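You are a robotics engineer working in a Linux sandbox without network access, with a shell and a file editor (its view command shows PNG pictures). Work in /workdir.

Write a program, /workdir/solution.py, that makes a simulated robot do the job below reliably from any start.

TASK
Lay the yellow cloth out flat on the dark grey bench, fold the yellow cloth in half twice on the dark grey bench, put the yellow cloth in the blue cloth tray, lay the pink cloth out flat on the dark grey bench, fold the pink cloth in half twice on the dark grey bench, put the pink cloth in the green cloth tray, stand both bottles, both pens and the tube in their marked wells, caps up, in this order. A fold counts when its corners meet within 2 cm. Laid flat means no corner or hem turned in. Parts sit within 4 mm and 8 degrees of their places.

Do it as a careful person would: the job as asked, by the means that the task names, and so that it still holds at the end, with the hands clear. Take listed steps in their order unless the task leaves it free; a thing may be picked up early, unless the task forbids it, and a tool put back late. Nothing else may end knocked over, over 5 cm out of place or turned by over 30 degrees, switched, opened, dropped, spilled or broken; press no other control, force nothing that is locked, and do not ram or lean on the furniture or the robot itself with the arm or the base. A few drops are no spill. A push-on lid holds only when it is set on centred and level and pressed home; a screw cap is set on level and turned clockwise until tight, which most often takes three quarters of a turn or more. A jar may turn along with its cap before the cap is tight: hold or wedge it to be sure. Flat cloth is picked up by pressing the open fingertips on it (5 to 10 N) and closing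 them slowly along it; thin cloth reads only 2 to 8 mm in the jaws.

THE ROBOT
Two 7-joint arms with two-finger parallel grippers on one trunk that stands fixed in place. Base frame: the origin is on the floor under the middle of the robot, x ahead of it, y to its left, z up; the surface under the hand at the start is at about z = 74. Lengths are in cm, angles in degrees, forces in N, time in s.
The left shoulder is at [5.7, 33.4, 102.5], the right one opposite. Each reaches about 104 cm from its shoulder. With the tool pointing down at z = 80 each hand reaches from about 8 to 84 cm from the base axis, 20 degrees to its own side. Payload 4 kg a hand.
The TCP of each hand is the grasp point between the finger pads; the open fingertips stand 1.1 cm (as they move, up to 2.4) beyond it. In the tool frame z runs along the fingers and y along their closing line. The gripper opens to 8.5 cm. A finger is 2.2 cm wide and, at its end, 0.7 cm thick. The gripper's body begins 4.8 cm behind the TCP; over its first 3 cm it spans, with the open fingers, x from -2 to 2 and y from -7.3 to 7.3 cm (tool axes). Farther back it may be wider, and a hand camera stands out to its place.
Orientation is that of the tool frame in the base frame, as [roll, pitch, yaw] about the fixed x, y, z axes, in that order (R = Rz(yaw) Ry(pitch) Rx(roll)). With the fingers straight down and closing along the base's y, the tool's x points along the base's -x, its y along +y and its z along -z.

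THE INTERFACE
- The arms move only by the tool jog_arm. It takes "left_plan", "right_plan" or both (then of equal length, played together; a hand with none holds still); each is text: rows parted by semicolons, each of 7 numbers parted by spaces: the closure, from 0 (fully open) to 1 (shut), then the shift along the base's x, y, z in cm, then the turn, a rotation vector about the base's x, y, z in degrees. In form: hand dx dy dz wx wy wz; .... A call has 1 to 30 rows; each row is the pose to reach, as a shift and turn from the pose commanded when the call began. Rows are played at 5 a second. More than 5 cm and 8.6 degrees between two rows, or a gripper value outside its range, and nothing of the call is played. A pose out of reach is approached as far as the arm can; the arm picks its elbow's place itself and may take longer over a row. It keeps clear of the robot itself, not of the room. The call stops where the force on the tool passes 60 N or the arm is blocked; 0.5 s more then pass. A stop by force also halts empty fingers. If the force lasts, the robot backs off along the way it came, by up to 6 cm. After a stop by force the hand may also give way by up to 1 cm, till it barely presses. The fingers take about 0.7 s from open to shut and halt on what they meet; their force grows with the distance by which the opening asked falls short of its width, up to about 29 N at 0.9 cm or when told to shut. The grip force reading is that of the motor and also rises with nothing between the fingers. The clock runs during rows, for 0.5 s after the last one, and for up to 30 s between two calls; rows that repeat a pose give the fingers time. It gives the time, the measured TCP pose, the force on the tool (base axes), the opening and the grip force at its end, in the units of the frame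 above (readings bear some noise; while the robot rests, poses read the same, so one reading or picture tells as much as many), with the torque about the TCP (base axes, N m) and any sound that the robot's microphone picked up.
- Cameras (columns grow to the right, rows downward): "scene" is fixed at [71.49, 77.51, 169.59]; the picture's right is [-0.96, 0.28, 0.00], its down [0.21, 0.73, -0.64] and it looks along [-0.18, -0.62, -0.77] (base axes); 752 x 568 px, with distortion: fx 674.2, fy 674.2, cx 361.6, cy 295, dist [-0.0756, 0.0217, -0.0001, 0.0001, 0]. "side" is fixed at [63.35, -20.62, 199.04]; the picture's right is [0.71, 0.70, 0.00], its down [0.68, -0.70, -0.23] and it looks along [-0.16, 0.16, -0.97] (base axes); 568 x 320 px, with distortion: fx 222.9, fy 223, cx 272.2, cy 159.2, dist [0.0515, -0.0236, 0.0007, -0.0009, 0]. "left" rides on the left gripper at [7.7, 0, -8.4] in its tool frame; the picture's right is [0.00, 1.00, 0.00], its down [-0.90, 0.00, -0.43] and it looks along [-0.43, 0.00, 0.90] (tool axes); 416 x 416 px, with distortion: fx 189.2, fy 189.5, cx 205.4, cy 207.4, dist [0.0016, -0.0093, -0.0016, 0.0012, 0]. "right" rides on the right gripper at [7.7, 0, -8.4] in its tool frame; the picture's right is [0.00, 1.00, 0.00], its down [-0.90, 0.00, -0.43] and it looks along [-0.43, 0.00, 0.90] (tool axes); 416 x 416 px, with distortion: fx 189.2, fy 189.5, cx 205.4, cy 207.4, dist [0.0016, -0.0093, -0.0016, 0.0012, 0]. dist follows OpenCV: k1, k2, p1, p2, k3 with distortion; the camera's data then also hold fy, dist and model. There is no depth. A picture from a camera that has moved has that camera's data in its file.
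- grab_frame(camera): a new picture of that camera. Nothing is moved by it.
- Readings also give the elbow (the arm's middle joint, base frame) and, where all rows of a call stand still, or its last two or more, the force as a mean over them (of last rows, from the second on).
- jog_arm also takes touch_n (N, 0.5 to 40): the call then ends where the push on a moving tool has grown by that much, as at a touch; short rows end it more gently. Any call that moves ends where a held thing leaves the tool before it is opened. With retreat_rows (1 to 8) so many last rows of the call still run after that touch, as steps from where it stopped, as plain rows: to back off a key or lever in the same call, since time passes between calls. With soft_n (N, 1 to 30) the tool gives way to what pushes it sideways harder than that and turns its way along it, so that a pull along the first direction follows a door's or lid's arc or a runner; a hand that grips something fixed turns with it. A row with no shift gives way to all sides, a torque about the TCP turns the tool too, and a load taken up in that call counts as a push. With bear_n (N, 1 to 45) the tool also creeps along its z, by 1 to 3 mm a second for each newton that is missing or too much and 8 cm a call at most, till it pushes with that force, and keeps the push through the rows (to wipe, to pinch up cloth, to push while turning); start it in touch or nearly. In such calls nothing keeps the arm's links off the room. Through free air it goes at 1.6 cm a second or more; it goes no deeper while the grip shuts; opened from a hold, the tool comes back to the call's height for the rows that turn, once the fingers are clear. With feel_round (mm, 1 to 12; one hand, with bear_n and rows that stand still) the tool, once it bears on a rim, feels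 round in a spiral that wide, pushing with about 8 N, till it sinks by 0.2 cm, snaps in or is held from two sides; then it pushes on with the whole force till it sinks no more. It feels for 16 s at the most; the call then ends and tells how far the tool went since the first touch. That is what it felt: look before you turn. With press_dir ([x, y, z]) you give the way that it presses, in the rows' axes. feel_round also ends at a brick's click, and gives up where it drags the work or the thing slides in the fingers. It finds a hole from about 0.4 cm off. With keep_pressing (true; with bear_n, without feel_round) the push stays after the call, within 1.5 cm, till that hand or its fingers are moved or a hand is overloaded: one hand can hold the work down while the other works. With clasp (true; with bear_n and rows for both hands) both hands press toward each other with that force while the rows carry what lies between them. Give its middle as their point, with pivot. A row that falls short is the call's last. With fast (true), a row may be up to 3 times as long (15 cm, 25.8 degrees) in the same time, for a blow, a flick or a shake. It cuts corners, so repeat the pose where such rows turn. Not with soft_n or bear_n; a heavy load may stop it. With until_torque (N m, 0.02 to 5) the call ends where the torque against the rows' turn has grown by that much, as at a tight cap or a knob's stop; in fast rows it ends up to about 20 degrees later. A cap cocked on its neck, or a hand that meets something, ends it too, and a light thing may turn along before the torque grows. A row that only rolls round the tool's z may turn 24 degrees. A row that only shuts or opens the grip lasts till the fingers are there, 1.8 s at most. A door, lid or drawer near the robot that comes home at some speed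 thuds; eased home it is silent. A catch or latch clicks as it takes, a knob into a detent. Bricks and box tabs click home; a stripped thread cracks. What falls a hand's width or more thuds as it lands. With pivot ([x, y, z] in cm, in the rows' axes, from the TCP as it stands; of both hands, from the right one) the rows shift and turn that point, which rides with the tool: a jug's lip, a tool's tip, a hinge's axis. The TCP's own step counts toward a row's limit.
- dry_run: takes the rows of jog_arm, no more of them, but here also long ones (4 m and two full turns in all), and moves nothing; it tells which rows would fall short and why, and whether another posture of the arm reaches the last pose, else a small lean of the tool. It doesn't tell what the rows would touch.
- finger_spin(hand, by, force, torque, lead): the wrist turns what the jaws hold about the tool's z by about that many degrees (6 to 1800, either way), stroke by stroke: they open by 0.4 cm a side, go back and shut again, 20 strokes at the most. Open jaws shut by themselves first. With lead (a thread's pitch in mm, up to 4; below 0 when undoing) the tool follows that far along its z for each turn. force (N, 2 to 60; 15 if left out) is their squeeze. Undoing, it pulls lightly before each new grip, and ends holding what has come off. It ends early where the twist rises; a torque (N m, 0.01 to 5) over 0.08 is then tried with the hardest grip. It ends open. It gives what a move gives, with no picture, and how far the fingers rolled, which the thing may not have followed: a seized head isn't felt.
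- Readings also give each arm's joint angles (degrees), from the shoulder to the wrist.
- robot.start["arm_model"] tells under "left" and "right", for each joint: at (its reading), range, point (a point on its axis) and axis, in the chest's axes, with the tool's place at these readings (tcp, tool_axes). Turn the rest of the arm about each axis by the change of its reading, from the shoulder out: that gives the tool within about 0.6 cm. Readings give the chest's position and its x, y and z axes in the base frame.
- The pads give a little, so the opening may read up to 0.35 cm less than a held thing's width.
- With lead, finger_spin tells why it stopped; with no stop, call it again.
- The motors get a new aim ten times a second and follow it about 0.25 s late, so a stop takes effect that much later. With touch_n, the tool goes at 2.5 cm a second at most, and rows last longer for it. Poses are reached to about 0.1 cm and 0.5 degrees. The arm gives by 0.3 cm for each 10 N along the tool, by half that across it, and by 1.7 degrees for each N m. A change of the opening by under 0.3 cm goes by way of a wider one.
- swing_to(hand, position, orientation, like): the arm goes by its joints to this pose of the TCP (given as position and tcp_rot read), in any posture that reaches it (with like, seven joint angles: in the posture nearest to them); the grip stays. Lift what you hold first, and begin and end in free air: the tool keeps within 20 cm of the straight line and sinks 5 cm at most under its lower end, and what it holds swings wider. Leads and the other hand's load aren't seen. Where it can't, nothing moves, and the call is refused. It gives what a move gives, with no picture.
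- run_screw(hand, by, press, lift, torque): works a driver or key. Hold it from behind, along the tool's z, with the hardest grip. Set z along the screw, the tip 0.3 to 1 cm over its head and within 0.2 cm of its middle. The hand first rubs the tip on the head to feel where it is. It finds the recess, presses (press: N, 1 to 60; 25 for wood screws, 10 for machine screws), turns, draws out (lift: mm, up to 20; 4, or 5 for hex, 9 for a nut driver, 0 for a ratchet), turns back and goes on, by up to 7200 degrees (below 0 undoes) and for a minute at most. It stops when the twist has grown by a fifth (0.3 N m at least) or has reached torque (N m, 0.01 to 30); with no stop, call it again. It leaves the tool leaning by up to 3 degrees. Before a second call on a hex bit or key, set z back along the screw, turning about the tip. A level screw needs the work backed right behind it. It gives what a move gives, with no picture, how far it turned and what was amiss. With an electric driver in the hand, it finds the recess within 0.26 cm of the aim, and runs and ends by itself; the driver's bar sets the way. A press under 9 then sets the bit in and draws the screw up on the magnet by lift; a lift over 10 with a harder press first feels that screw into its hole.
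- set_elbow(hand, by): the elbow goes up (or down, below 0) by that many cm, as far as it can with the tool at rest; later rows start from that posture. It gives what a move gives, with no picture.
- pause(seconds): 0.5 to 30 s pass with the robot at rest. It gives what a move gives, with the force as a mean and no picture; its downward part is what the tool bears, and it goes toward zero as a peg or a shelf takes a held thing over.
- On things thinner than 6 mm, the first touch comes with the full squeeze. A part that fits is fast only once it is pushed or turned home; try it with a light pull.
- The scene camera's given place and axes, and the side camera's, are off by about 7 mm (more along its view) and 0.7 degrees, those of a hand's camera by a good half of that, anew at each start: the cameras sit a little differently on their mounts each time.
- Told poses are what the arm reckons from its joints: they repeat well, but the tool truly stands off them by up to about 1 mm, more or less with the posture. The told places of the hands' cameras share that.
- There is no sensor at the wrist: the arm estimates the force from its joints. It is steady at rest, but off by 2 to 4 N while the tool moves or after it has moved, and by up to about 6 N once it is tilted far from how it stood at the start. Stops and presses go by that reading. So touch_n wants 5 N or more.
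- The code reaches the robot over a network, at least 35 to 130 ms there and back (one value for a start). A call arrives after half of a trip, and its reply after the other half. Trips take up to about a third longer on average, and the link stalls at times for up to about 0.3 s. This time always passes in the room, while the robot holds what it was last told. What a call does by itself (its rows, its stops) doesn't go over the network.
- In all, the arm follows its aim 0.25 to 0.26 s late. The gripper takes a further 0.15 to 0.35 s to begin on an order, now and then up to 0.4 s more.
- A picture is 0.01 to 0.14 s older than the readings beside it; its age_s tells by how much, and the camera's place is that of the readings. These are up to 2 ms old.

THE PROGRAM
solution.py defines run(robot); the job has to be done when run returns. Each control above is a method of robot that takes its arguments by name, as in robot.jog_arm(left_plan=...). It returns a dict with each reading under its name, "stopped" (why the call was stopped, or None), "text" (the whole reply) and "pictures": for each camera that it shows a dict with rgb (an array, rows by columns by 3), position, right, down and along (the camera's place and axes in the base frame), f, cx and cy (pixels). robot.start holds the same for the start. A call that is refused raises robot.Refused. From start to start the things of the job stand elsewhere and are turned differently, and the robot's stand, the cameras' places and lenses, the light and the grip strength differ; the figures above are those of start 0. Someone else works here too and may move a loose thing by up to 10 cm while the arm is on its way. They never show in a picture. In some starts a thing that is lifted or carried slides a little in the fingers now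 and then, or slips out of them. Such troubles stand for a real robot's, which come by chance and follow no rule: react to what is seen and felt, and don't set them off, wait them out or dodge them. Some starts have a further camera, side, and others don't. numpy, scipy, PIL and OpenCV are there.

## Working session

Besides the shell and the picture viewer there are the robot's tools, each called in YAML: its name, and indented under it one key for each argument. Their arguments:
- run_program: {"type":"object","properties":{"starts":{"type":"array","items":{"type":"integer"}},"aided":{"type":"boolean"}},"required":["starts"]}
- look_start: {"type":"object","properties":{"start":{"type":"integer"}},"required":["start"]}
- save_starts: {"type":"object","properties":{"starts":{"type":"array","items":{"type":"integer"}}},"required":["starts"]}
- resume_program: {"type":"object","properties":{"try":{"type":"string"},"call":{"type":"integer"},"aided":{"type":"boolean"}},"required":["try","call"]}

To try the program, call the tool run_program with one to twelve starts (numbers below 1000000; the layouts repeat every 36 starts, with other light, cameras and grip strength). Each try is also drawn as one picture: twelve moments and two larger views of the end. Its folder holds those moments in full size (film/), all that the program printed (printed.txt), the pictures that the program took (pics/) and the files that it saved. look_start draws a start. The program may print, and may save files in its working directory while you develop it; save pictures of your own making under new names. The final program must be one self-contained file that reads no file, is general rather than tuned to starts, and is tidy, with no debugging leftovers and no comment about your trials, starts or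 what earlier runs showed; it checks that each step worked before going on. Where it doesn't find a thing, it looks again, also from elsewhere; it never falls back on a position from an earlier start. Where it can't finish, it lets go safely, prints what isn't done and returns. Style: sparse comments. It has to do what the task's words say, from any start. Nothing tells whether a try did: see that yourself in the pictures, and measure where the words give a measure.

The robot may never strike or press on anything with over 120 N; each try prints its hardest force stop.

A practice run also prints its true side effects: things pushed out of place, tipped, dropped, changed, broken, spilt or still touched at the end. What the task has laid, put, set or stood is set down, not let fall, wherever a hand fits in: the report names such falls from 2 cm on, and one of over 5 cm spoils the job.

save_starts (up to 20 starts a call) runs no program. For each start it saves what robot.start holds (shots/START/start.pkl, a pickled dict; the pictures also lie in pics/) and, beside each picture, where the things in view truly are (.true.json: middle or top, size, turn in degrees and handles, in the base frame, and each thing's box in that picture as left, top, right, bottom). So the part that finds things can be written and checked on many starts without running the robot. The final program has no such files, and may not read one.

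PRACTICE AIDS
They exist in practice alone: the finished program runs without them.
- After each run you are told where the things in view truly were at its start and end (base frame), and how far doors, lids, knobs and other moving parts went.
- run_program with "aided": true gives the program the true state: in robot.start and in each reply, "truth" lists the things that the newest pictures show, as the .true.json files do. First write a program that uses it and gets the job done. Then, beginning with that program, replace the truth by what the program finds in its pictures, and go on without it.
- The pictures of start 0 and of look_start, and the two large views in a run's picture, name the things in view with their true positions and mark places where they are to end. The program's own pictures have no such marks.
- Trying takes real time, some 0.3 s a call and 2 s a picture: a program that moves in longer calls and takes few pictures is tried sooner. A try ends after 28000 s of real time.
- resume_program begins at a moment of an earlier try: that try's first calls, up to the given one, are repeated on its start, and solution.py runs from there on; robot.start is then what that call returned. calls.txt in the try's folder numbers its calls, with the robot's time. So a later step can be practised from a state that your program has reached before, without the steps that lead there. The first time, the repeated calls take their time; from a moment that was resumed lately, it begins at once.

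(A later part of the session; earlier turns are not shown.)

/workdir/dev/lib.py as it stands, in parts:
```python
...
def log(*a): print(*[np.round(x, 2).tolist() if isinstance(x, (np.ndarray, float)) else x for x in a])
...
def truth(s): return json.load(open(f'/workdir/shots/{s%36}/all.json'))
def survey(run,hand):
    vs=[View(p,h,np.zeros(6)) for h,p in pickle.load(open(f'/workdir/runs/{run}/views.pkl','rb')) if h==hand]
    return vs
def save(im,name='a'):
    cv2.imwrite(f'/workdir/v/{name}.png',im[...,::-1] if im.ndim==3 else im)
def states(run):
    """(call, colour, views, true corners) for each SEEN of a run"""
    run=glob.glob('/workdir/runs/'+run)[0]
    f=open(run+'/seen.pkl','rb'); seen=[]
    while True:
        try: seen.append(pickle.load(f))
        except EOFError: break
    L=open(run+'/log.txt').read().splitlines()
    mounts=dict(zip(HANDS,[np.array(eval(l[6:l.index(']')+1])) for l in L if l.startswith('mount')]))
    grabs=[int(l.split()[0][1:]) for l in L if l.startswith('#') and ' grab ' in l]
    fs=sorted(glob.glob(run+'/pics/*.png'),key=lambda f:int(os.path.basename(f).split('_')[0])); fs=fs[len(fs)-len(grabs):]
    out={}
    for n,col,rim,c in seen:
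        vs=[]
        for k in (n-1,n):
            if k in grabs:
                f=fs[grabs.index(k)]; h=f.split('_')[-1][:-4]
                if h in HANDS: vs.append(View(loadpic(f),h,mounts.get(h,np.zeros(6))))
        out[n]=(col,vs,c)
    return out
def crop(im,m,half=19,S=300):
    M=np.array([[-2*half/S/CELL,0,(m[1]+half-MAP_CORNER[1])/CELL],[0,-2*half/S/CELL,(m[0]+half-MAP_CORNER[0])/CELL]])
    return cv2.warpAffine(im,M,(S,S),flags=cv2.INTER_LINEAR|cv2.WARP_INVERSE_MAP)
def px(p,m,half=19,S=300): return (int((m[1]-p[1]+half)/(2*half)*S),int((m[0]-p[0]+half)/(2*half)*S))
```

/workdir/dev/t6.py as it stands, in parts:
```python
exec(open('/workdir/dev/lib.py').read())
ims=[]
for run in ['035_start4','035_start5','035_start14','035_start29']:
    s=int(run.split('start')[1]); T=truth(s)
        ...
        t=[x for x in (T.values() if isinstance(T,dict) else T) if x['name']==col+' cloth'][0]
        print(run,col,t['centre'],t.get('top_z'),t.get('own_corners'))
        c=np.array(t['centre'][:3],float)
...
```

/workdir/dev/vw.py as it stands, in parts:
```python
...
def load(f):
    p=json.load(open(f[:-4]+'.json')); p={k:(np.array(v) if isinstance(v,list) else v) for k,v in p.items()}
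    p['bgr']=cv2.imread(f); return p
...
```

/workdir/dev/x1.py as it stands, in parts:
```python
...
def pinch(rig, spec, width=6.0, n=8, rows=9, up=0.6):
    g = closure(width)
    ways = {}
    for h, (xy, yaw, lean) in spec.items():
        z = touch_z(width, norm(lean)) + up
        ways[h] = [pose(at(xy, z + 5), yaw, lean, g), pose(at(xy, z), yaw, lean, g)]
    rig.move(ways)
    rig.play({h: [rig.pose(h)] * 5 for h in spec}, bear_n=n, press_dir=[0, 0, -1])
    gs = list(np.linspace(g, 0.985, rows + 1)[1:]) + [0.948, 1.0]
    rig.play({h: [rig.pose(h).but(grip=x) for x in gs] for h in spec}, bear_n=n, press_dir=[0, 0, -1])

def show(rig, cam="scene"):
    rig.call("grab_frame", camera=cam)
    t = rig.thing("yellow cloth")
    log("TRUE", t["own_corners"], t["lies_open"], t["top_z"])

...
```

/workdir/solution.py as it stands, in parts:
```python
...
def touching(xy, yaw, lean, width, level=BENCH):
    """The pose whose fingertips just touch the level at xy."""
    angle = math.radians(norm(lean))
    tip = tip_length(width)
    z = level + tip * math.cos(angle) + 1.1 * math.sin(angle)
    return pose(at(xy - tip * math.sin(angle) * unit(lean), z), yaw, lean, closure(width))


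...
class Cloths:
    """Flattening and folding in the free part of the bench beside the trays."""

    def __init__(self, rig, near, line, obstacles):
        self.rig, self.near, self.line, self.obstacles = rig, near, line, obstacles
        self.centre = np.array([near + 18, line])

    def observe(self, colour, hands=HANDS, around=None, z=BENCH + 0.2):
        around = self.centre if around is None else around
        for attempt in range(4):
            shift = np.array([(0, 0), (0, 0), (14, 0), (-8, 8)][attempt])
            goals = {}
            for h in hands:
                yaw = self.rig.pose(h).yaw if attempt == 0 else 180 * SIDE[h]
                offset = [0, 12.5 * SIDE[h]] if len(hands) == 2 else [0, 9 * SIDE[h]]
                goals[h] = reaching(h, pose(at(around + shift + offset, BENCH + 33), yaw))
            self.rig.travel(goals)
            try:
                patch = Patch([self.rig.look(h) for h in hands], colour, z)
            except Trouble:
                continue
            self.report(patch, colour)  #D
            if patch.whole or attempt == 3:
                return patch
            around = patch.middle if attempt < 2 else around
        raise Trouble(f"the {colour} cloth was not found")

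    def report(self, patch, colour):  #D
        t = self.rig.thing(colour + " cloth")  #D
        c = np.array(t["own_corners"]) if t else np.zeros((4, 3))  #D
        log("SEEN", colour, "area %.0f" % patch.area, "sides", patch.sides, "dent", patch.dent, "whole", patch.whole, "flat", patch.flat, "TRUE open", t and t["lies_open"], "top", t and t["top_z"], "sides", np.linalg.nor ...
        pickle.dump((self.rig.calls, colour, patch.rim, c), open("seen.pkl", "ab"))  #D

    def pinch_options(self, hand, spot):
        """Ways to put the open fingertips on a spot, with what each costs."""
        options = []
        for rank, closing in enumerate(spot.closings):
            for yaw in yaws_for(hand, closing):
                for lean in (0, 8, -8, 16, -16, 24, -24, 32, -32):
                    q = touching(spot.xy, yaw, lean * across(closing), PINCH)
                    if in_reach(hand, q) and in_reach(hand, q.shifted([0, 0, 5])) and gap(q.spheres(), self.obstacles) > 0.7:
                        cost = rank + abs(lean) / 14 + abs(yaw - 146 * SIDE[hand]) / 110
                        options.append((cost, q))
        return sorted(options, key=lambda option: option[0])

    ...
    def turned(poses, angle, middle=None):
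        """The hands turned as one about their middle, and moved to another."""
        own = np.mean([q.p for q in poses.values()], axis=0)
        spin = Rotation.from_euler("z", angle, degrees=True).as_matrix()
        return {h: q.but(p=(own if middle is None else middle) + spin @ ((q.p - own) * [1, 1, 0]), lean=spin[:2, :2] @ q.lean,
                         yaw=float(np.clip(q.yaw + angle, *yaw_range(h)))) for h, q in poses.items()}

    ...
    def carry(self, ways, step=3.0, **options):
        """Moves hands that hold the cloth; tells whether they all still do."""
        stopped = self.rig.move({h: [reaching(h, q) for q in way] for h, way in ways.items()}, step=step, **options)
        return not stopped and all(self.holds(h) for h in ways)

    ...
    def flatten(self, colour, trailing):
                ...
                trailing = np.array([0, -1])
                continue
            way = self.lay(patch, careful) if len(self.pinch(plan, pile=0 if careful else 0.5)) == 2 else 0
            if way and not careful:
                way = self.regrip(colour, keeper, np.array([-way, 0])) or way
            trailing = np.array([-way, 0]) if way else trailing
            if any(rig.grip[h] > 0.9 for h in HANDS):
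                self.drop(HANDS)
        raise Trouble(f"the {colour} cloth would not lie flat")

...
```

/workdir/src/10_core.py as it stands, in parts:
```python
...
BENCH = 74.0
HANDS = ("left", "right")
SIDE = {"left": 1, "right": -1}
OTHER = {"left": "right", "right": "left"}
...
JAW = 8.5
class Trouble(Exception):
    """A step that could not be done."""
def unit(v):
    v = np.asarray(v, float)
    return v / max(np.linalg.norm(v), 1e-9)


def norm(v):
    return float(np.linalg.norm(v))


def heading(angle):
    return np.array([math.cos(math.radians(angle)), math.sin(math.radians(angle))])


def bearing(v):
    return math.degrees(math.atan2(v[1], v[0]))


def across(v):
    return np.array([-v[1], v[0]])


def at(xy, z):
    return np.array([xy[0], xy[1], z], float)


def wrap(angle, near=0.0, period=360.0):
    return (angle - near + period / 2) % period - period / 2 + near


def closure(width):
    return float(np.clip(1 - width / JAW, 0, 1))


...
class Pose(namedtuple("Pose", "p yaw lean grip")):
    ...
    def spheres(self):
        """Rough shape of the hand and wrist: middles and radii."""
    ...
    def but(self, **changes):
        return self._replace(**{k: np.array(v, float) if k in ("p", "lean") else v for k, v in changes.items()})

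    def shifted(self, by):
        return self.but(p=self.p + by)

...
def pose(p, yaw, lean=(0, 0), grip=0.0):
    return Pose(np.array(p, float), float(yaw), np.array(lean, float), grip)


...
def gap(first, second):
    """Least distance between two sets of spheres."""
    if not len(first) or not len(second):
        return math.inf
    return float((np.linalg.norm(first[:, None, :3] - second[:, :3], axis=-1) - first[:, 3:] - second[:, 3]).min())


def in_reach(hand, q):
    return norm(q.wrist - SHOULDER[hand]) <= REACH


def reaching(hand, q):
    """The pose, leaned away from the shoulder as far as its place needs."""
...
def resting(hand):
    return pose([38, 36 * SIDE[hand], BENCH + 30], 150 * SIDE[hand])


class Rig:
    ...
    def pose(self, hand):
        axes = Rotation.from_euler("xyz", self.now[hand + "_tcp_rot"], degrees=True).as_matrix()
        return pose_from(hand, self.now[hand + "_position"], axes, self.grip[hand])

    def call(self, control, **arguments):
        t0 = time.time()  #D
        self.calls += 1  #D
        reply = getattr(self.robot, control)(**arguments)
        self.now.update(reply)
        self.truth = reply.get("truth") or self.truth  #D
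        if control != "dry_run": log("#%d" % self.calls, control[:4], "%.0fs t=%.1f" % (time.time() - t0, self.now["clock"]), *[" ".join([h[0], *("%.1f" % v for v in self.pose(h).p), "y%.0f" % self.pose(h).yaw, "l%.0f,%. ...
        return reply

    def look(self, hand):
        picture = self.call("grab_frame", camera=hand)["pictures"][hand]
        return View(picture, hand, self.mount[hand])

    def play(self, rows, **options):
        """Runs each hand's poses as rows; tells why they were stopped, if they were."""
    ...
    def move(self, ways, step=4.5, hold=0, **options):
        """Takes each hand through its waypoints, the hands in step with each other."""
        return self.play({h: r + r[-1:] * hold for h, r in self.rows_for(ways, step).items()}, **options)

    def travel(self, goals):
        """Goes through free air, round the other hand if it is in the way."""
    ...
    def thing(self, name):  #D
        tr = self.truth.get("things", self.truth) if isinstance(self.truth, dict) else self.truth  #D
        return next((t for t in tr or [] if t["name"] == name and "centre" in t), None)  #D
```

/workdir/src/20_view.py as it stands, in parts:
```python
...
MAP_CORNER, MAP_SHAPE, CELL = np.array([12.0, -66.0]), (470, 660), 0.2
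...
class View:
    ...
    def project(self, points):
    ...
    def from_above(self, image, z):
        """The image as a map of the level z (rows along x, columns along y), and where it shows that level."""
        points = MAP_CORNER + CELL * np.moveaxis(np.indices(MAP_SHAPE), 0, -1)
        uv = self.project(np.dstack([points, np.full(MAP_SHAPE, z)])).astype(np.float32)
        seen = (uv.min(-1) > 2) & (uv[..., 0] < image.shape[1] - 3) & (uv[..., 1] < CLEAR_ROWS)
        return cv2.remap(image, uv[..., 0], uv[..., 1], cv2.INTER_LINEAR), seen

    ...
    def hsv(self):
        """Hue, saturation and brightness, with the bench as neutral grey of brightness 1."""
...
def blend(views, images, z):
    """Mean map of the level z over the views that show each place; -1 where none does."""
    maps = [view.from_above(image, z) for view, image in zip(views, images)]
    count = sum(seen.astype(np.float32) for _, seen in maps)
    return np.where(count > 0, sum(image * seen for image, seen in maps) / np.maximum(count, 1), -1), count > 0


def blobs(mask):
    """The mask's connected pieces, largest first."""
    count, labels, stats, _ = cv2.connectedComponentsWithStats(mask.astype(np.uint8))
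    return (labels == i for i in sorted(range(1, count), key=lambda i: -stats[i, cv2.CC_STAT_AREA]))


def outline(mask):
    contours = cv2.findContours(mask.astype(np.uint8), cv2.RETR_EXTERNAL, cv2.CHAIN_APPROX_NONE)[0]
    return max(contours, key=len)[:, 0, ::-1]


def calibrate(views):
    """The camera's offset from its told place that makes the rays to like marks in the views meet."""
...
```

```bash
cd /workdir; cat > src/30_shape.py <<'E'


# ---------------------------------------------------------------- cloth outlines

CLOTH = 27.5
Corner = namedtuple("Corner", "xy index edges runs")


class Patch:
    """A cloth's outline and creases, as it lies on the bench."""

    def __init__(self, views, colour, z=BENCH + 0.2):
        shade, seen = blend(views, [v.shade(colour) for v in views], z)
        mask = cv2.morphologyEx((shade > 0).astype(np.uint8), cv2.MORPH_CLOSE, np.ones((3, 3)))
        mask = next(blobs(cv2.morphologyEx(mask, cv2.MORPH_OPEN, np.ones((2, 2)), anchor=(0, 0)) & mask), None)
        if mask is None or mask.sum() * CELL ** 2 < 60:
            raise Trouble(f"the {colour} cloth is not in view")
        cells = outline(mask)
        self.mask = cv2.fillPoly(np.zeros(MAP_SHAPE, np.uint8), [cells[:, ::-1].copy()], 1)
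        self.rim = MAP_CORNER + CELL * cells
        self.area = float(self.mask.sum()) * CELL ** 2
        self.middle = MAP_CORNER + CELL * np.argwhere(self.mask).mean(0)
        self.whole = not (cv2.dilate(self.mask, np.ones((5, 5))) > seen).any()
        self.depth = CELL * cv2.distanceTransform(self.mask, cv2.DIST_L2, 5)
        self.slopes, count = np.zeros((2, *MAP_SHAPE)), np.zeros(MAP_SHAPE)
        for view in views:
            light, shown = view.from_above(np.log(view.hsv[..., 2] + 0.05), z)
            shown = cv2.erode((shown & (view.from_above(view.shade(colour), z)[0] > 0)).astype(np.uint8), np.ones((7, 7)))
            self.slopes += np.array(np.gradient(cv2.GaussianBlur(light, (0, 0), 1.5))) / CELL * shown
            count += shown
        self.slopes /= np.maximum(count, 1)

    @staticmethod
    def sample(image, points):
        cells = np.clip(np.round((np.asarray(points) - MAP_CORNER) / CELL).astype(int), 0, np.array(MAP_SHAPE) - 1)
        return image[..., cells[..., 0], cells[..., 1]]

    def slopes_round(self, xy, radius):
        offsets = np.argwhere(np.ones((21, 21))) / 10 - 1
        return self.sample(self.slopes, xy + radius * offsets[np.hypot(*offsets.T) <= 1])

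    def roughness(self, xy, radius=3.2):
        return float(np.percentile(np.hypot(*self.slopes_round(xy, radius)), 90))

    def over_creases(self, xy):
        """The direction that crosses the creases round a place."""
        slopes = self.slopes_round(xy, 3.5)
        return np.linalg.eigh(slopes @ slopes.T)[1][:, 1]

    def walk(self, index, way):
        """Rim points from one on, in one direction."""
        return self.rim[(index + way * np.arange(len(self.rim) // 2)) % len(self.rim)]

    @cached_property
    def corners(self):
        """The square corners of the rim, each with the directions and lengths of its two straight edges."""
        ahead, behind = np.roll(self.rim, -12, 0) - self.rim, np.roll(self.rim, 12, 0) - self.rim
        bend = np.sum(ahead * behind, 1) / np.linalg.norm(ahead, axis=1).clip(0.1) / np.linalg.norm(behind, axis=1).clip(0.1)
        convex = self.sample(self.mask, self.rim + (ahead + behind) / 3) > 0
        found = []
        for i in np.flatnonzero(convex & (bend > -0.5) & (bend == np.max([np.roll(bend, k) for k in range(-10, 11)], axis=0))):
            lines, runs = [], []
            for way in (1, -1):
                points = self.walk(i, way)
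                near = points[5:30].astype(np.float32)
                along = cv2.fitLine(near, cv2.DIST_L2, 0, 0.01, 0.01)[:2, 0].astype(float)
                lines.append((along * np.sign(along @ (near[-1] - near[0])), near.mean(0)))
                ends = range(10, len(points), 2)
                stray = (np.abs((points[:n] - points[0]) @ across(unit(points[n] - points[0]))).max() for n in ends)
                last = next((n for n, s in zip(ends, stray) if s > 0.55 + 0.02 * n * CELL), ends[-1])
                runs.append(norm(points[last - 4] - points[0]))
            edges = [along for along, _ in lines]
            if abs(edges[0] @ edges[1]) < 0.3 and min(runs) > 3.5:
                xy = np.linalg.solve([across(e) for e in edges], [across(e) @ on for e, on in lines])
                if norm(xy - self.rim[i]) < 1.0 and all(norm(xy - c.xy) > 2 for c in found):
                    found.append(Corner(xy, int(i), edges, runs))
        return found

    @cached_property
    def quad(self):
        """Corners of the four straight lines that fit the rim best."""
        box = cv2.boxPoints(cv2.minAreaRect(self.rim.astype(np.float32))).astype(float)
        for _ in range(2):
            lines = []
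            for a, b in zip(box, np.roll(box, -1, 0)):
                along, normal = unit(b - a), across(unit(b - a))
                t, off = (self.rim - a) @ along, (self.rim - a) @ normal
                near = self.rim[(t > 2) & (t < norm(b - a) - 2) & (np.abs(off) < 2.5)]
                if len(near) > 10:
                    fit = cv2.fitLine(near.astype(np.float32), cv2.DIST_L1, 0, 0.01, 0.01)[:, 0].astype(float)
                    normal, a = across(fit[:2]), fit[2:]
                lines.append((normal, normal @ a))
            pairs = [(lines[k - 1], lines[k]) for k in range(4)]
            if min(abs(across(p[0]) @ q[0]) for p, q in pairs) < 0.7:
                break
            box = np.array([np.linalg.solve([p[0], q[0]], [p[1], q[1]]) for p, q in pairs])
        return box

    @cached_property
    def sides(self):
        return np.linalg.norm(np.roll(self.quad, -1, 0) - self.quad, axis=1)

    @cached_property
    def dent(self):
        """How far the rim and its four straight lines part at most."""
        border = np.concatenate([np.linspace(a, b, 100) for a, b in zip(self.quad, np.roll(self.quad, -1, 0))])
        apart = np.linalg.norm(border[:, None] - self.rim, axis=-1)
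        return float(max(apart.min(0).max(), apart.min(1).max()))

    @property
    def flat(self):
        return self.whole and self.sides.min() > CLOTH - 1.1 and self.dent < 1.0
E
cat > dev/t7.py <<'E'
exec(open('/workdir/dev/lib.py').read())
ims=[]
S=260
for run,sl in [('035_start4',slice(0,9)),('035_start5',slice(0,5)),('035_start14',slice(0,12)),('035_start29',slice(0,10))]:
    st=states(run)
    for n in list(st)[sl]:
        col,vs,c=st[n]
        try: p=Patch(vs,col)
        except Trouble: continue
        sl_=np.hypot(*p.slopes)
        im=np.dstack([np.clip(200-sl_*1000,0,255)*p.mask]*3).astype(np.uint8)
        m=p.middle; im=crop(im,m,19,S)
        for k,q in enumerate(c): cv2.circle(im,px(q,m,19,S),3,(255,0,0),-1)
        for k in p.corners:
            for e,r in zip(k.edges,k.runs): cv2.line(im,px(k.xy,m,19,S),px(k.xy+e*r,m,19,S),(0,255,0),1)
            s=k.xy+2.9*(k.edges[0]+k.edges[1])
            cv2.putText(im,'%d'%(p.roughness(s)*1000),px(s,m,19,S),0,.45,(0,0,255))
        cv2.putText(im,run[9:]+'#%d'%n,(2,S-4),0,.45,(255,255,0))
        ims.append(im)
ims+=[ims[0]*0]*(-len(ims)%6)
save(np.vstack([np.hstack(ims[i:i+6]) for i in range(0,len(ims),6)]))
E
python3 dev/t7.py
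```

```text
(no output)
```

View /workdir/v/a.png

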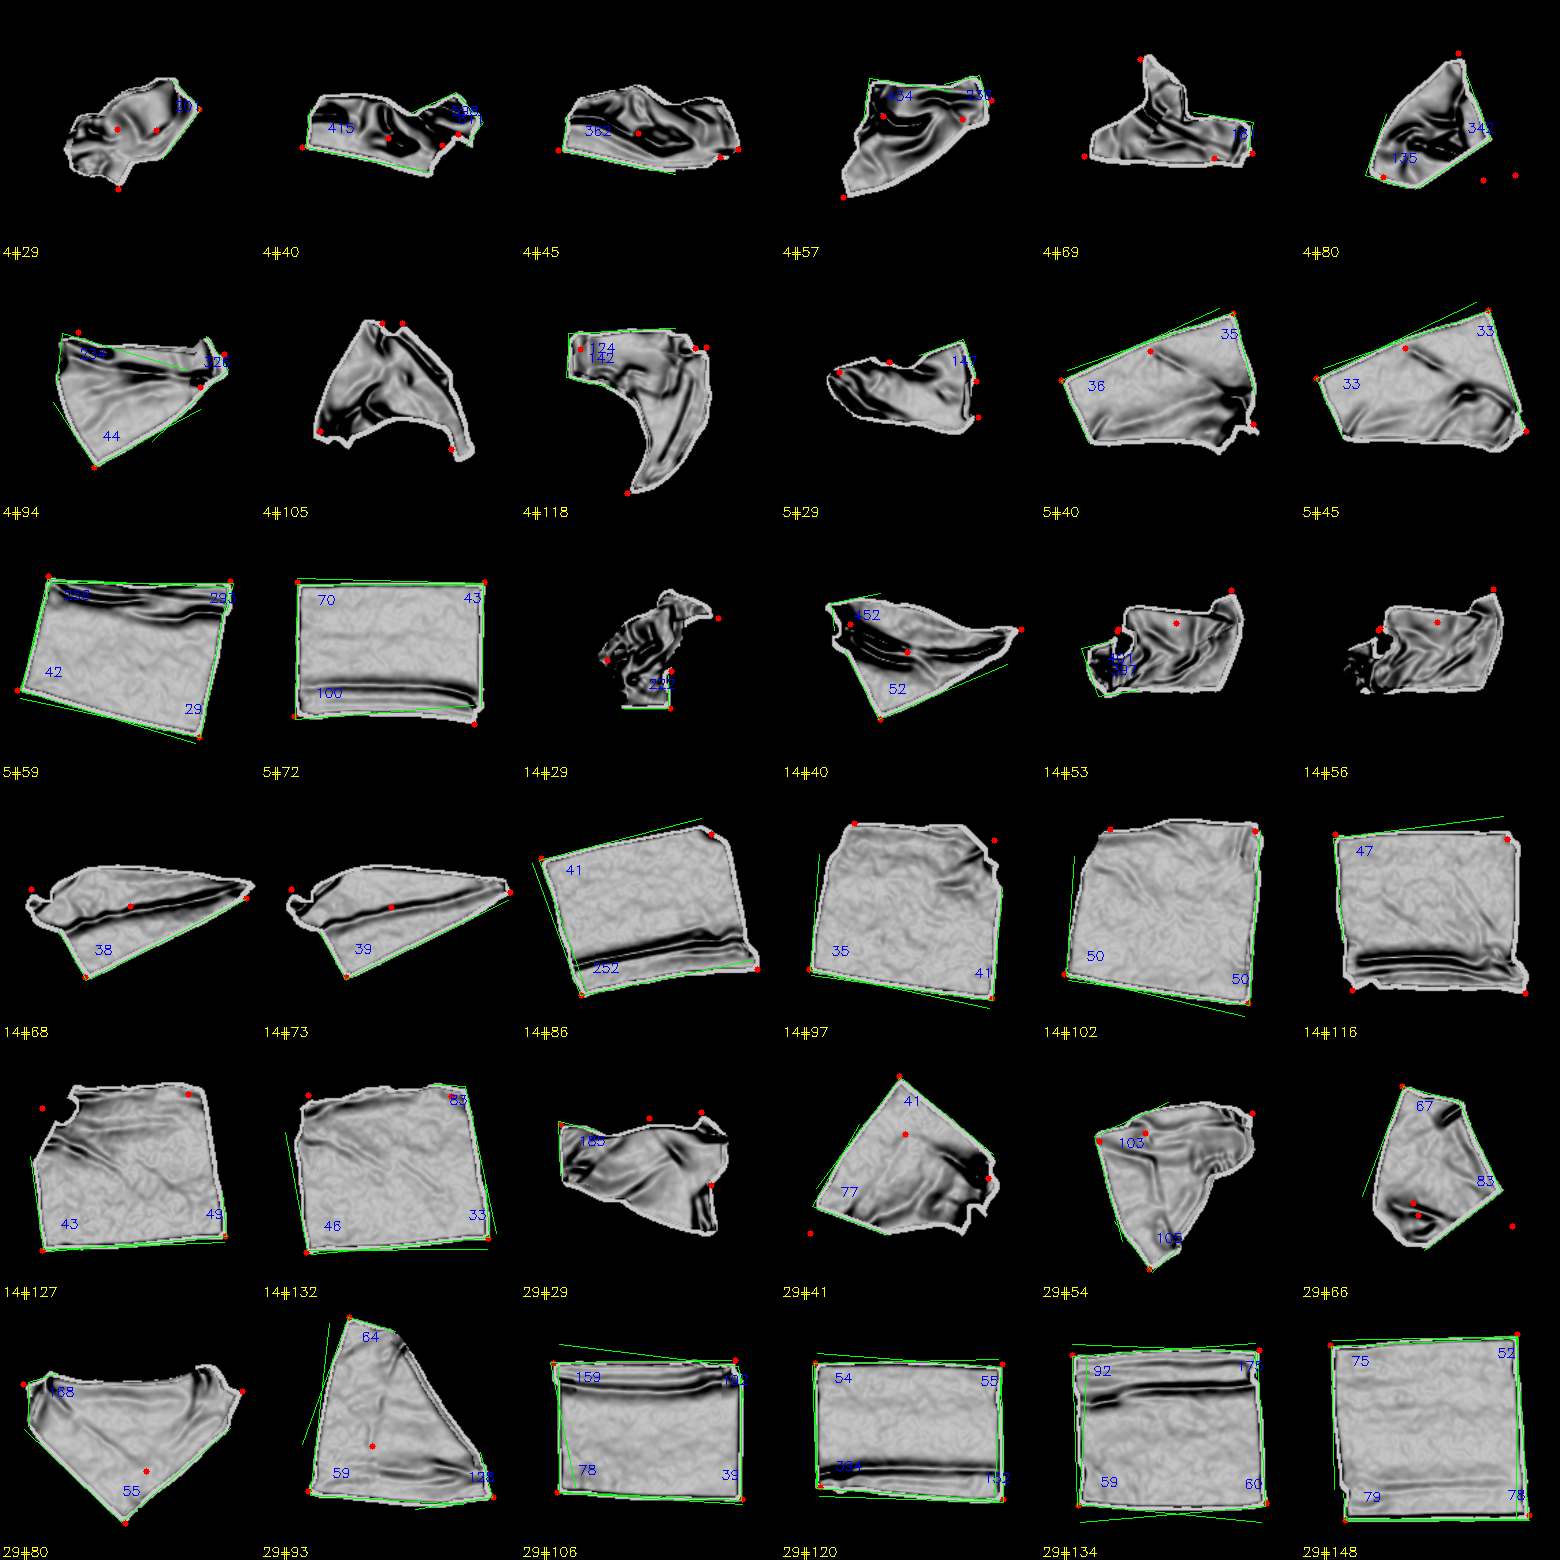

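```bash
cd /workdir
cat > src/40_cloth.py <<'E'


# ---------------------------------------------------------------- cloth handling

PINCH = 6.0
YAWS = (-12, 258)
HIGH = BENCH + 13
SMOOTH = 0.09
FROM_HEM, FROM_SIDE = 3.9, 1.8
PRESS = {"bear_n": 8, "press_dir": [0, 0, -1]}
Spot = namedtuple("Spot", "xy closings flat")


def tip_length(width):
    return float(np.interp(width, [0, 3.2, 5, 6, JAW], [2.57, 2.5, 2.25, 2.05, 1.2]))


def touching(xy, yaw, lean, width, level=BENCH):
    """The pose whose fingertips just touch the level at xy."""
    angle = math.radians(norm(lean))
    tip = tip_length(width)
    z = level + tip * math.cos(angle) + 1.1 * math.sin(angle)
    return pose(at(xy - tip * math.sin(angle) * unit(lean), z), yaw, lean, closure(width))


def yaw_range(hand):
    return sorted(SIDE[hand] * y for y in YAWS)


def yaws_for(hand, closing):
    low, high = yaw_range(hand)
    return np.arange(low + (bearing(closing) - 90 - low) % 180, high, 180)


def turned(poses, angle, middle=None):
    """The hands turned as one about their middle, and moved to another."""
    own = np.mean([q.p for q in poses.values()], axis=0)
    spin = Rotation.from_euler("z", angle, degrees=True).as_matrix()
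    return {h: q.but(p=(own if middle is None else middle) + spin @ ((q.p - own) * [1, 1, 0]), lean=spin[:2, :2] @ q.lean,
                     yaw=float(np.clip(q.yaw + angle, *yaw_range(h)))) for h, q in poses.items()}


def line_of(poses):
    return (poses["left"].p - poses["right"].p)[:2]


class Cloths:
    """Flattening and folding in the free part of the bench beside the trays."""

    def __init__(self, rig, centre):
        self.rig, self.centre = rig, centre
        self.obstacles = np.zeros((0, 4))
        self.random = np.random.default_rng(0)
        self.variant = 0  #D

    def observe(self, colour, around=None, z=BENCH + 0.2):
        around = self.centre if around is None else around
        patch = None
        for attempt, shift in enumerate([(0, 0), (0, 0), (14, 0), (0, 16), (0, -16)]):
            middle = patch.middle if patch and attempt < 3 else around + shift
            yaws = {h: 180 * SIDE[h] if attempt else self.rig.pose(h).yaw for h in HANDS}
            self.rig.travel({h: reaching(h, pose(at(middle + [0, 12.5 * SIDE[h]], BENCH + 33), yaws[h])) for h in HANDS})
            try:
                patch = Patch([self.rig.look(h) for h in HANDS], colour, z)
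            except Trouble:
                continue
            self.report(patch, colour)  #D
            if patch.whole or attempt >= 2:
                return patch
        raise Trouble(f"the {colour} cloth was not found")

    def report(self, patch, colour):  #D
        t = self.rig.thing(colour + " cloth")  #D
        c = np.array(t["own_corners"]) if t else np.zeros((4, 3))  #D
        log("SEEN", colour, "area %.0f" % patch.area, np.round(patch.sides, 1), "dent", patch.dent, "whole" if patch.whole else "CUT", "FLAT" if patch.flat else "", "TRUE", t and t["lies_open"], t and t["top_z"], np.round(np.linalg.norm(c - np.roll(c, -1, 0), axis=1), 1), "at", c.tolist())  #D
        pickle.dump((self.rig.calls, colour, patch.rim, c), open("seen.pkl", "ab"))  #D

    # ---- choosing grips

    def grip_options(self, hand, spot):
        """Ways to put the open fingertips on a spot, with what each costs."""
        options = []
        leans = range(-32, 33, 8) if spot.flat else range(-48, 49, 8)
        for rank, closing in enumerate(spot.closings):
            for yaw, lean in itertools.product(yaws_for(hand, closing), leans):
                q = touching(spot.xy, yaw, lean * across(closing), PINCH)
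                if in_reach(hand, q) and in_reach(hand, q.shifted([0, 0, 5])) and gap(q.spheres(), self.obstacles) > 0.7:
                    options.append((0.4 * rank + abs(lean) / 14 + abs(yaw - 146 * SIDE[hand]) / 110, q))
        return sorted(options, key=lambda option: option[0])[:24]

    def pair_plan(self, spots, goal):
        """The cheapest poses for both hands that stay clear of each other, also while their line turns to the goal."""
        turn = wrap(goal - bearing(spots["left"].xy - spots["right"].xy))
        if abs(turn) > 115:
            return math.inf, None
        options = [[(cost + abs(q.yaw + turn - np.clip(q.yaw + turn, *yaw_range(h))) / 20, q)
                    for cost, q in self.grip_options(h, spots[h])] for h in HANDS]
        pairs = [(a + b, {"left": p, "right": q}) for (a, p), (b, q) in itertools.product(*options)]
        for cost, plan in sorted(pairs, key=lambda pair: pair[0]):
            if all(gap(*(q.spheres() for q in turned(plan, part * turn).values())) > 0.8 for part in (0, 0.5, 1)):
                return cost + abs(turn) / 90, plan
        return math.inf, None

    def best_pair(self, candidates):
        """Poses and spots for the cheapest of (cost, spot, spot) that the hands can do."""
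        least, best = math.inf, (None, None)
        for cost, a, b in sorted(candidates, key=lambda c: c[0])[:16]:
            for spots in ({"left": a, "right": b}, {"left": b, "right": a}):
                if cost + 0.5 < least:
                    effort, plan = self.pair_plan(spots, 90)
                    if cost + effort / 2 < least:
                        least, best = cost + effort / 2, (plan, spots)
        return best

    @staticmethod
    def fold_spot(patch, xy):
        over = bearing(patch.over_creases(xy))
        return Spot(xy, [heading(over + a) for a in (0, 30, -30, 60, -60, 90)], False)

    @staticmethod
    def hem_spot(patch, xy, inward):
        """A spot for a flat pinch across a hem, if the cloth is smooth there and both fingers are on it."""
        xy = xy + FROM_HEM * inward
        if patch.roughness(xy) < SMOOTH and patch.sample(patch.depth, [xy + 3.3 * inward, xy - 2.8 * inward]).min() > 0.3:
            return Spot(xy, [inward], True)
        return None

    def hem_grips(self, patch):
        """Pairs of spots at both ends of a whole hem."""
        for a, b in itertools.permutations(patch.corners, 2):
            along = unit(b.xy - a.xy)
            length = norm(b.xy - a.xy)
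            if CLOTH - 2 < length < CLOTH + 1.5 and a.edges[0] @ along > 0.95 and b.edges[1] @ along < -0.95:
                inward = across(along) * np.sign(across(along) @ a.edges[1])
                spots = [self.hem_spot(patch, xy, inward) for xy in (a.xy + FROM_SIDE * along, b.xy - FROM_SIDE * along)]
                if all(spots):
                    yield abs(length - CLOTH) + 15 * sum(patch.roughness(s.xy) for s in spots), *spots

    def corner_grips(self, patch):
        """Pairs of a spot at a free corner and one as far along its hem as that is clear."""
        for corner, side in itertools.product(patch.corners, (0, 1)):
            along = corner.edges[side]
            turn = np.sign(across(along) @ corner.edges[1 - side])
            first = self.hem_spot(patch, corner.xy + FROM_SIDE * along, turn * across(along))
            points = patch.walk(corner.index, 1 - 2 * side)
            apart = np.linalg.norm(points - corner.xy, axis=1)
            for distance in range(14, min(27, int(apart.max())), 2) if first else ():
                xy = points[np.argmax(apart > distance)]
                inward = turn * across(unit(xy - corner.xy))
                second = distance < corner.runs[side] - 1 and self.hem_spot(patch, xy, inward)
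                if second:
                    yield 0.25 * (26 - distance) + 15 * patch.roughness(first.xy), first, second
                elif patch.sample(patch.depth, xy + 3 * inward) > 1.5:
                    yield 6 + 0.15 * abs(distance - 18) + 0.2 * max(0, distance - corner.runs[side]), first, self.fold_spot(patch, xy + 3 * inward)

    def heap_grips(self, patch):
        """Pairs of spots on the folds, far apart and to one side of the cloth."""
        ring = MAP_CORNER + CELL * outline(patch.depth > min(2.8, 0.7 * patch.depth.max()))
        spots = [self.fold_spot(patch, xy) for xy in ring[::10]]
        for a, b in itertools.combinations(spots, 2):
            apart = norm(a.xy - b.xy)
            aside = abs((patch.middle - a.xy) @ across(unit(b.xy - a.xy)))
            if apart > 11.5:
                yield 0.25 * max(0, 20 - apart) - 0.25 * aside + self.random.uniform(0, 1), a, b

    # ---- moves

    def holds(self, hand):
        return self.rig.grip[hand] > 0.9 and self.rig.width(hand) > 0.06

    def hover(self, plan):
        self.rig.travel({h: reaching(h, q.but(p=at(q.p, HIGH))) for h, q in plan.items()})

    def tighten(self, hands):
        weak = [h for h in hands if self.holds(h) and self.rig.now[h + "_grip_force"] < 14]
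        if weak:
            self.rig.play({h: [self.rig.pose(h).but(grip=g) for g in (0.948, 1.0, 1.0)] for h in weak})

    def pinch(self, plan):
        """Presses the open fingertips on flat cloth and draws them shut."""
        rig = self.rig
        rig.move({h: [q.shifted([0, 0, 4]), q.shifted([0, 0, 0.7])] for h, q in plan.items()})
        rig.play({h: [rig.pose(h)] * 6 for h in plan}, **PRESS)
        grips = [*np.linspace(closure(PINCH), 0.985, 10)[1:], 0.948, 1.0]
        rig.play({h: [rig.pose(h).but(grip=g) for g in grips] for h in plan}, **PRESS)
        self.tighten(plan)

    def pluck(self, plan, heights):
        """Takes only the topmost folds, so that no pile is crushed; goes deeper while the fingers stay empty."""
        rig = self.rig
        for height in heights:
            rig.move({h: [rig.pose(h).but(grip=q.grip), q.shifted([0, 0, 6]), q.shifted([0, 0, height])] for h, q in plan.items()})
            grips = [*np.linspace(closure(PINCH), 0.985, 7)[1:], 0.948, 1.0]
            rig.play({h: [rig.pose(h).but(grip=g) for g in grips] for h in plan})
            self.tighten(plan)
            rig.move({h: rig.pose(h).shifted([0, 0, 3.5]) for h in plan}, step=2)
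            plan = {h: q for h, q in plan.items() if not self.holds(h)}
            if not plan:
                return
        rig.play({h: [rig.pose(h).but(grip=q.grip)] * 2 for h, q in plan.items()})
        self.pinch(plan)

    def take(self, patch, plan, spots):
        self.hover(plan)
        flat = {h: q for h, q in plan.items() if spots[h].flat}
        if flat:
            self.pinch(flat)
        if len(flat) < len(plan) and all(self.holds(h) for h in flat):
            self.pluck({h: q for h, q in plan.items() if h not in flat}, (3.0, 1.9, 0.9)[patch.area > 290:])
        return all(self.holds(h) for h in plan)

    def carry(self, ways, step=3.0):
        """Moves hands that hold the cloth; tells whether they all still do."""
        stopped = self.rig.move({h: [reaching(h, q) for q in way] for h, way in ways.items()}, step=step)
        return not stopped and all(self.holds(h) for h in ways)

    def rise(self, hands):
        self.rig.move({h: reaching(h, self.rig.pose(h).but(p=at(self.rig.pose(h).p, max(HIGH, self.rig.pose(h).p[2])))) for h in hands})

    def let_go(self, hands):
        """Lowers what the hands hold, opens them and rises."""
        rig = self.rig
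        if any(self.holds(h) and rig.pose(h).p[2] > BENCH + 8 for h in hands):
            rig.move({h: reaching(h, rig.pose(h).but(p=at(rig.pose(h).p, BENCH + 6))) for h in hands})
        rig.play({h: [rig.pose(h).but(grip=closure(3))] * 3 for h in hands})
        self.rise(hands)

    def spread(self, hands, way, drag):
        """Sets the fingertips down and opens them along the cloth, which draws the pinched ridge flat."""
        rig = self.rig
        rig.play({h: [rig.pose(h)] * 5 for h in hands}, **PRESS)
        steps = [(width / 2, width) for width in np.linspace(0, PINCH, 9)[1:]]
        steps += [(PINCH / 2 + d, PINCH) for d in np.linspace(0, drag, 2 + int(drag))]
        rig.play({h: [rig.pose(h).shifted(at(d * way, tip_length(width) - tip_length(0) - 0.25)).but(grip=closure(width))
                      for d, width in steps] for h in hands})
        rig.move({h: rig.pose(h).shifted([0, 0, 6]) for h in hands})

    def trail(self, hand, patch, start, end):
        """Lifts the cloth by one hand and lays it down from start to end."""
        inner = MAP_CORNER + CELL * np.argwhere(patch.depth > 0.75 * patch.depth.max())
        spots = [self.fold_spot(patch, xy) for xy in [inner.mean(0), *self.random.choice(inner, 5)]]
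        choices = [(cost + 0.4 * rank, q, spot) for rank, spot in enumerate(spots) for cost, q in self.grip_options(hand, spot)[:1]]
        if not choices:
            raise Trouble("a cloth is out of reach")
        _, q, spot = min(choices, key=lambda choice: choice[0])
        self.rig.travel({OTHER[hand]: resting(OTHER[hand])})
        if self.take(patch, {hand: q}, {hand: spot}):
            q = self.rig.pose(hand)
            way = [q.but(p=at(q.p, BENCH + 14))]
            way += [q.but(p=at(xy, BENCH + z), lean=(0, 0)) for xy, z in ((q.p, 34), (start, 34), (end, 6.5))]
            self.carry({hand: way}, step=3.5)
        self.let_go([hand])

    def hang(self, bulk, start, goal):
        """Peels the cloth off the bench and takes both hands to start, their line turned to the goal."""
        poses = {h: self.rig.pose(h) for h in HANDS}
        turn = wrap(goal - bearing(line_of(poses)))
        middle = (poses["left"].p + poses["right"].p)[:2] / 2
        peeled = at(middle + 0.8 * bulk, BENCH + 14)
        stages = [turned(poses, 0, peeled)]
        for part in np.linspace(0, 1, 2 + int(abs(turn) / 25))[1:]:
            stages.append(turned(poses, part * turn, at(peeled + part * (start - peeled), peeled[2] + part ** 0.5 * (start[2] - peeled[2]))))
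        return stages[-1] if self.carry({h: [stage[h] for stage in stages] for h in HANDS}, step=3.5) else None

    def lay(self, patch, whole_hem):
        """Hangs the cloth between both hands, draws it taut and lays it down along x."""
        rig = self.rig
        line = line_of({h: rig.pose(h) for h in HANDS})
        bulk = float((patch.middle - rig.pose("left").p[:2]) @ across(unit(line)))
        way = np.array([1.0 if bulk > 0 else -1.0, 0.0])
        path = [(-24, 26.5), (-1, 6), (4.5, 6)] if whole_hem else [(-21, 32), (5, 6.5), (11, 6.5)]
        back, drag = [(3.5, 6), (2, 4.5), (4.5, 7)][self.variant % 3]
        poses = self.hang(bulk * across(unit(line)), at(self.centre + path[0][0] * way, BENCH + path[0][1]), 90)
        if not poses:
            return
        room = max((CLOTH - 2 if whole_hem else 34) - norm(line), 1)
        rig.move({h: rig.pose(h).shifted([0, SIDE[h] * room / 2, 0]) for h in HANDS}, step=0.5, touch_n=5)
        half = min(norm(line_of({h: rig.pose(h) for h in HANDS})) / 2 - 0.25, 15.5)
        log("LAY whole", whole_hem, "way", way[0], "span", norm(line), "taut", 2 * half + 0.5, "variant", (back, drag))  #D
        ways = {h: [poses[h].but(p=at(self.centre + d * way + [0, SIDE[h] * half], BENCH + z)) for d, z in path] for h in HANDS}
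        if whole_hem:
            self.variant += 1  #D
            for h in HANDS:
                ways[h][-1] = ways[h][-1].but(lean=(0, 0))
                ways[h].append(ways[h][-1].shifted(at(-back * way, -3.0)))
        if self.carry(ways) and whole_hem:
            self.spread(HANDS, way, drag)

    # ---- steps

    def flatten(self, colour, around):
        """Lays the cloth down by the best two spots, again and again, till its outline is the full square."""
        patch = self.observe(colour, around)
        for _ in range(ROUNDS):
            if patch.flat:
                return patch
            for grips in (self.hem_grips, self.corner_grips, self.heap_grips):
                plan, spots = self.best_pair(grips(patch))
                if plan:
                    break
            log("ROUND", grips.__name__, plan and [(np.round(spots[h].xy, 1).tolist(), spots[h].flat) for h in HANDS])  #D
            if not plan:
                hand = "left" if patch.middle[1] > 0 else "right"
                self.trail(hand, patch, self.centre + [10, -12 * SIDE[hand]], self.centre + [-4, 12 * SIDE[hand]])
            else:
                if self.take(patch, plan, spots):
                    self.lay(patch, grips == self.hem_grips)
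                if any(self.rig.grip[h] > 0.9 for h in HANDS):
                    self.let_go(HANDS)
            patch = self.observe(colour)
        if not patch.flat:
            raise Trouble(f"the {colour} cloth would not lie flat")
        return patch

    def fold(self, patch, first):
        """Lifts the cloth along a middle line and lays the two hanging halves down together."""
        quad = patch.quad
        middles = (quad + np.roll(quad, -1, 0)) / 2
        lines = [(middles[k], middles[k + 2]) for k in (0, 1)]
        a, b = min(lines, key=lambda line: abs(unit(line[1] - line[0])[0]) if first else norm(line[1] - line[0]))
        along = unit(b - a)
        inset = FROM_SIDE if first else (norm(b - a) - 10.4) / 2
        ends = [Spot(xy, [across(along)], True) for xy in (a + inset * along, b - inset * along)]
        way = np.array([1.0, 0.0] if first else [0.0, -1.0])
        middle = np.array([48.0, self.centre[1] + 2]) if first else patch.middle
        choices = [(*self.pair_plan(spots, goal), spots, goal) for goal in ([90] if first else [0, 180])
                   for spots in (dict(zip(HANDS, ends)), dict(zip(HANDS, ends[::-1])))]
        _, plan, spots, goal = min(choices, key=lambda choice: choice[0])
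        log("FOLD", first, goal, plan and [(np.round(q.p, 1).tolist(), round(q.yaw), np.round(q.lean).tolist()) for q in plan.values()])  #D
        if plan and self.take(patch, plan, spots):
            poses = self.hang(np.zeros(2), at(middle - 9 * way, BENCH + 17), goal)
            path = [(12, -11.7), (16, -13.4)]
            if poses and self.carry({h: [q.shifted(at(d * way, z)) for d, z in path] for h, q in poses.items()}, step=2):
                self.rig.move({h: self.rig.pose(h).but(grip=closure(3)) for h in HANDS}, hold=2)
                self.rig.move({h: [self.rig.pose(h).shifted(at(2 * way, z)) for z in (3, 8)] for h in HANDS})
        if any(self.rig.grip[h] > 0.9 for h in HANDS):
            self.let_go(HANDS)
        return middle

    def put_in(self, patch, tray):
        """Takes the folded cloth by its last fold and lays it in the tray."""
        rig, hand = self.rig, "right"
        middles = (patch.quad + np.roll(patch.quad, -1, 0)) / 2
        k = int(np.argmin(middles[:, 1]))
        inward = unit(middles[k - 2] - middles[k])
        spot = Spot(middles[k] + FROM_HEM * inward, [inward], True)
        way = min((unit(edge) for edge in tray - np.roll(tray, 1, 0)), key=lambda edge: edge[1])
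        turn = wrap(bearing(way) - bearing(-inward))
        options = self.grip_options(hand, spot)
        rig.travel({"left": resting("left")})
        if options and self.take(patch, {hand: options[0][1]}, {hand: spot}):
            q = rig.pose(hand)
            path = [(-11, 13.5), (-2, 5.2), (1, 5), (0, 3.9)]
            ways = [q.but(p=at(q.p[:2] + 3 * inward, BENCH + 13.5))]
            ways += [q.but(p=at(tray.mean(0) + d * way, BENCH + z), yaw=q.yaw + turn, lean=(0, 0)) for d, z in path]
            if self.carry({hand: ways}, step=2.5):
                self.spread([hand], way, 0)
        if rig.grip[hand] > 0.9:
            self.let_go([hand])
ROUNDS = 8  #D
E
python3 - <<'E'
import json,numpy as np
for i in range(0,36,3):
    T=json.load(open(f'/workdir/shots/{i}/all.json'))
    print(i,[ (k[:5],T[k].get('yaw'),T[k]['centre'][:2]) for k in ('bench','blue cloth tray','green cloth tray') if k in T])
T=json.load(open(f'/workdir/shots/1/all.json'));print(T['bench'])
E
```

```text
Traceback (most recent call last):
  File "<stdin>", line 4, in <module>
KeyError: 'centre'
```

```bash
cd /workdir; python3 - <<'E'
import json,numpy as np
T=json.load(open(f'/workdir/shots/1/all.json'));print(T['bench'])
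for i in range(0,36,2):
    T=json.load(open(f'/workdir/shots/{i}/all.json'))
    print(i,[ (k[:5],T[k].get('yaw',T[k].get('turn'))) for k in ('bench','blue cloth tray','green cloth tray') if k in T],end=';')
E
ls runs/035_start5/pics | head; cat dev/t2.py | head -30
```

```text
{'name': 'dark grey bench', 'top': [58.8, 2.0, 74.0], 'size': [95.0, 71.0], 'yaw': -90.0}
0 [('bench', -90.0), ('blue ', -90.0), ('green', -90.0)];2 [('bench', -90.0), ('blue ', -90.0), ('green', -90.0)];4 [('bench', -90.0), ('blue ', -90.0), ('green', -90.0)];6 [('bench', -90.0), ('blue ', -90.0), ('green', -90.0)];8 [('bench', -90.0), ('blue ', -90.0), ('green', -90.0)];10 [('bench', -90.0), ('blue ', -90.0), ('green', -90.0)];12 [('bench', -90.0), ('blue ', -90.0), ('green', -90.0)];14 [('bench', -90.0), ('blue ', -90.0), ('green', -90.0)];16 [('bench', -90.0), ('blue ', -90.0), ('green', -90.0)];18 [('bench', -90.0), ('blue ', -90.0), ('green', -90.0)];20 [('bench', -90.0), ('blue ', -90.0), ('green', -90.0)];22 [('bench', -90.0), ('blue ', -90.0), ('green', -90.0)];24 [('bench', -90.0), ('blue ', -90.0), ('green', -90.0)];26 [('bench', -90.0), ('blue ', -90.0), ('green', -90.0)];28 [('bench', -90.0), ('blue ', -90.0), ('green', -90.0)];30 [('bench', -90.0), ('blue ', -90.0), ('green', -90.0)];32 [('bench', -90.0), ('blue ', -90.0), ('green', -90.0)];34 [('bench', -90.0), ('blue ', -90.0), ('green', -90.0)];000_left.json
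000_left.png
000_right.json
000_right.png
000_scene.json
000_scene.png
000_side.json
000_side.png
002_left.json
002_left.png
exec(open('/workdir/dev/lib.py').read())
rows=[]
for s in (0,7,12):
    T=truth(s); vs=survey(f'034_start{s}','left'); calibrate(vs)
    sc=View(loadpic(f'/workdir/shots/{s}/pics/000_scene.png'),'scene',np.zeros(6))
    row=[]
    for n in ('alcohol bottle','cleaner bottle','swab tube','flux pen','oil pen'):
        c=np.array(T[n]['centre'])
        # vertical plane through the item facing the camera
        best=None
        for v in vs:
            u=v.project(c)
            d=c-v.place; ang=np.degrees(np.arctan2(norm(d[:2]),-d[2]))
            if 25<u[0]<390 and 25<u[1]<215 and (best is None or (ang>best[0] if 'pen' not in n else norm(d)<-best[0])): best=(ang if 'pen' not in n else -norm(d),v)
        for v in (best[1],sc):
            g=np.moveaxis(np.indices((280,120)),0,-1)*0.05-[7,3]
            if 'pen' in n:
                a=np.append(heading(T[n]['yaw']+90),0); b=np.append(heading(T[n]['yaw']),0)
            else:
                a=np.array([0,0,-1.]); b=np.append(across(unit((c-v.place)[:2])),0)
            P=c+g[...,:1]*a+g[...,1:]*b
            uv=v.project(P).astype(np.float32)
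            im=cv2.remap(v.rgb,uv[...,0],uv[...,1],cv2.INTER_CUBIC)
            for k in range(0,280,20): cv2.line(im,(0,k),(6,k),(255,255,0))
            for k in range(0,120,20): cv2.line(im,(k,0),(k,6),(255,255,0))
            row.append(im)
    rows.append(np.hstack(row))
save(np.vstack(rows))
```

```bash
cd /workdir; cat > dev/t8.py <<'E'
exec(open('/workdir/dev/lib.py').read())
ims=[]
for run in ['035_start4','035_start5','035_start14','035_start29','034_start0','034_start7']:
    s=int(run.split('start')[1]); T=truth(s); vs=survey(run,'left'); calibrate(vs)
    b=T['kit block']; c=np.array([*b['centre'][:2],77.0])
    v=min(vs,key=lambda v:norm(v.place-c)+100*(v.project(c)[1]>200))
    g=(np.moveaxis(np.indices((350,500)),0,-1)-[175,250])*0.04
    P=c+g[...,1:]*np.append(heading(b['yaw']),0)-g[...,:1]*np.append(heading(b['yaw']+90),0)
    uv=v.project(P).astype(np.float32)
    im=cv2.remap(v.rgb,uv[...,0],uv[...,1],cv2.INTER_CUBIC)
    for x,y,d in [(-5.5,2.55,3.85),(0.2,2.55,3.35),(5.65,2.55,2.85),(-2.8,-2.6,1.85),(3,-2.6,1.85)]:
        cv2.circle(im,(int(250+x*25),int(175-y*25)),int(d*12.5),(255,0,255),1)
    for k in range(0,350,25): cv2.line(im,(0,k),(8,k),(255,255,0))
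    ims.append(im)
save(np.vstack([np.hstack(ims[:3]),np.hstack(ims[3:])]))
E
python3 dev/t8.py
```

```text
mount [0.27, 0.11, -0.01, 0.22, 0.4, 0.09] marks 133 median gap 0.04
mount [-0.18, -0.22, 0.03, 0.06, 0.2, -0.13] marks 201 median gap 0.03
mount [-0.49, -0.05, 0.17, 0.12, -0.32, -0.02] marks 125 median gap 0.02
mount [-0.05, 0.34, -0.06, -0.01, -0.08, -0.27] marks 78 median gap 0.03
mount [0.18, 0.38, -0.92, 0.49, -0.08, -0.15] marks 282 median gap 0.03
mount [0.36, 0.27, 0.29, -0.25, -0.4, -0.06] marks 108 median gap 0.03
```

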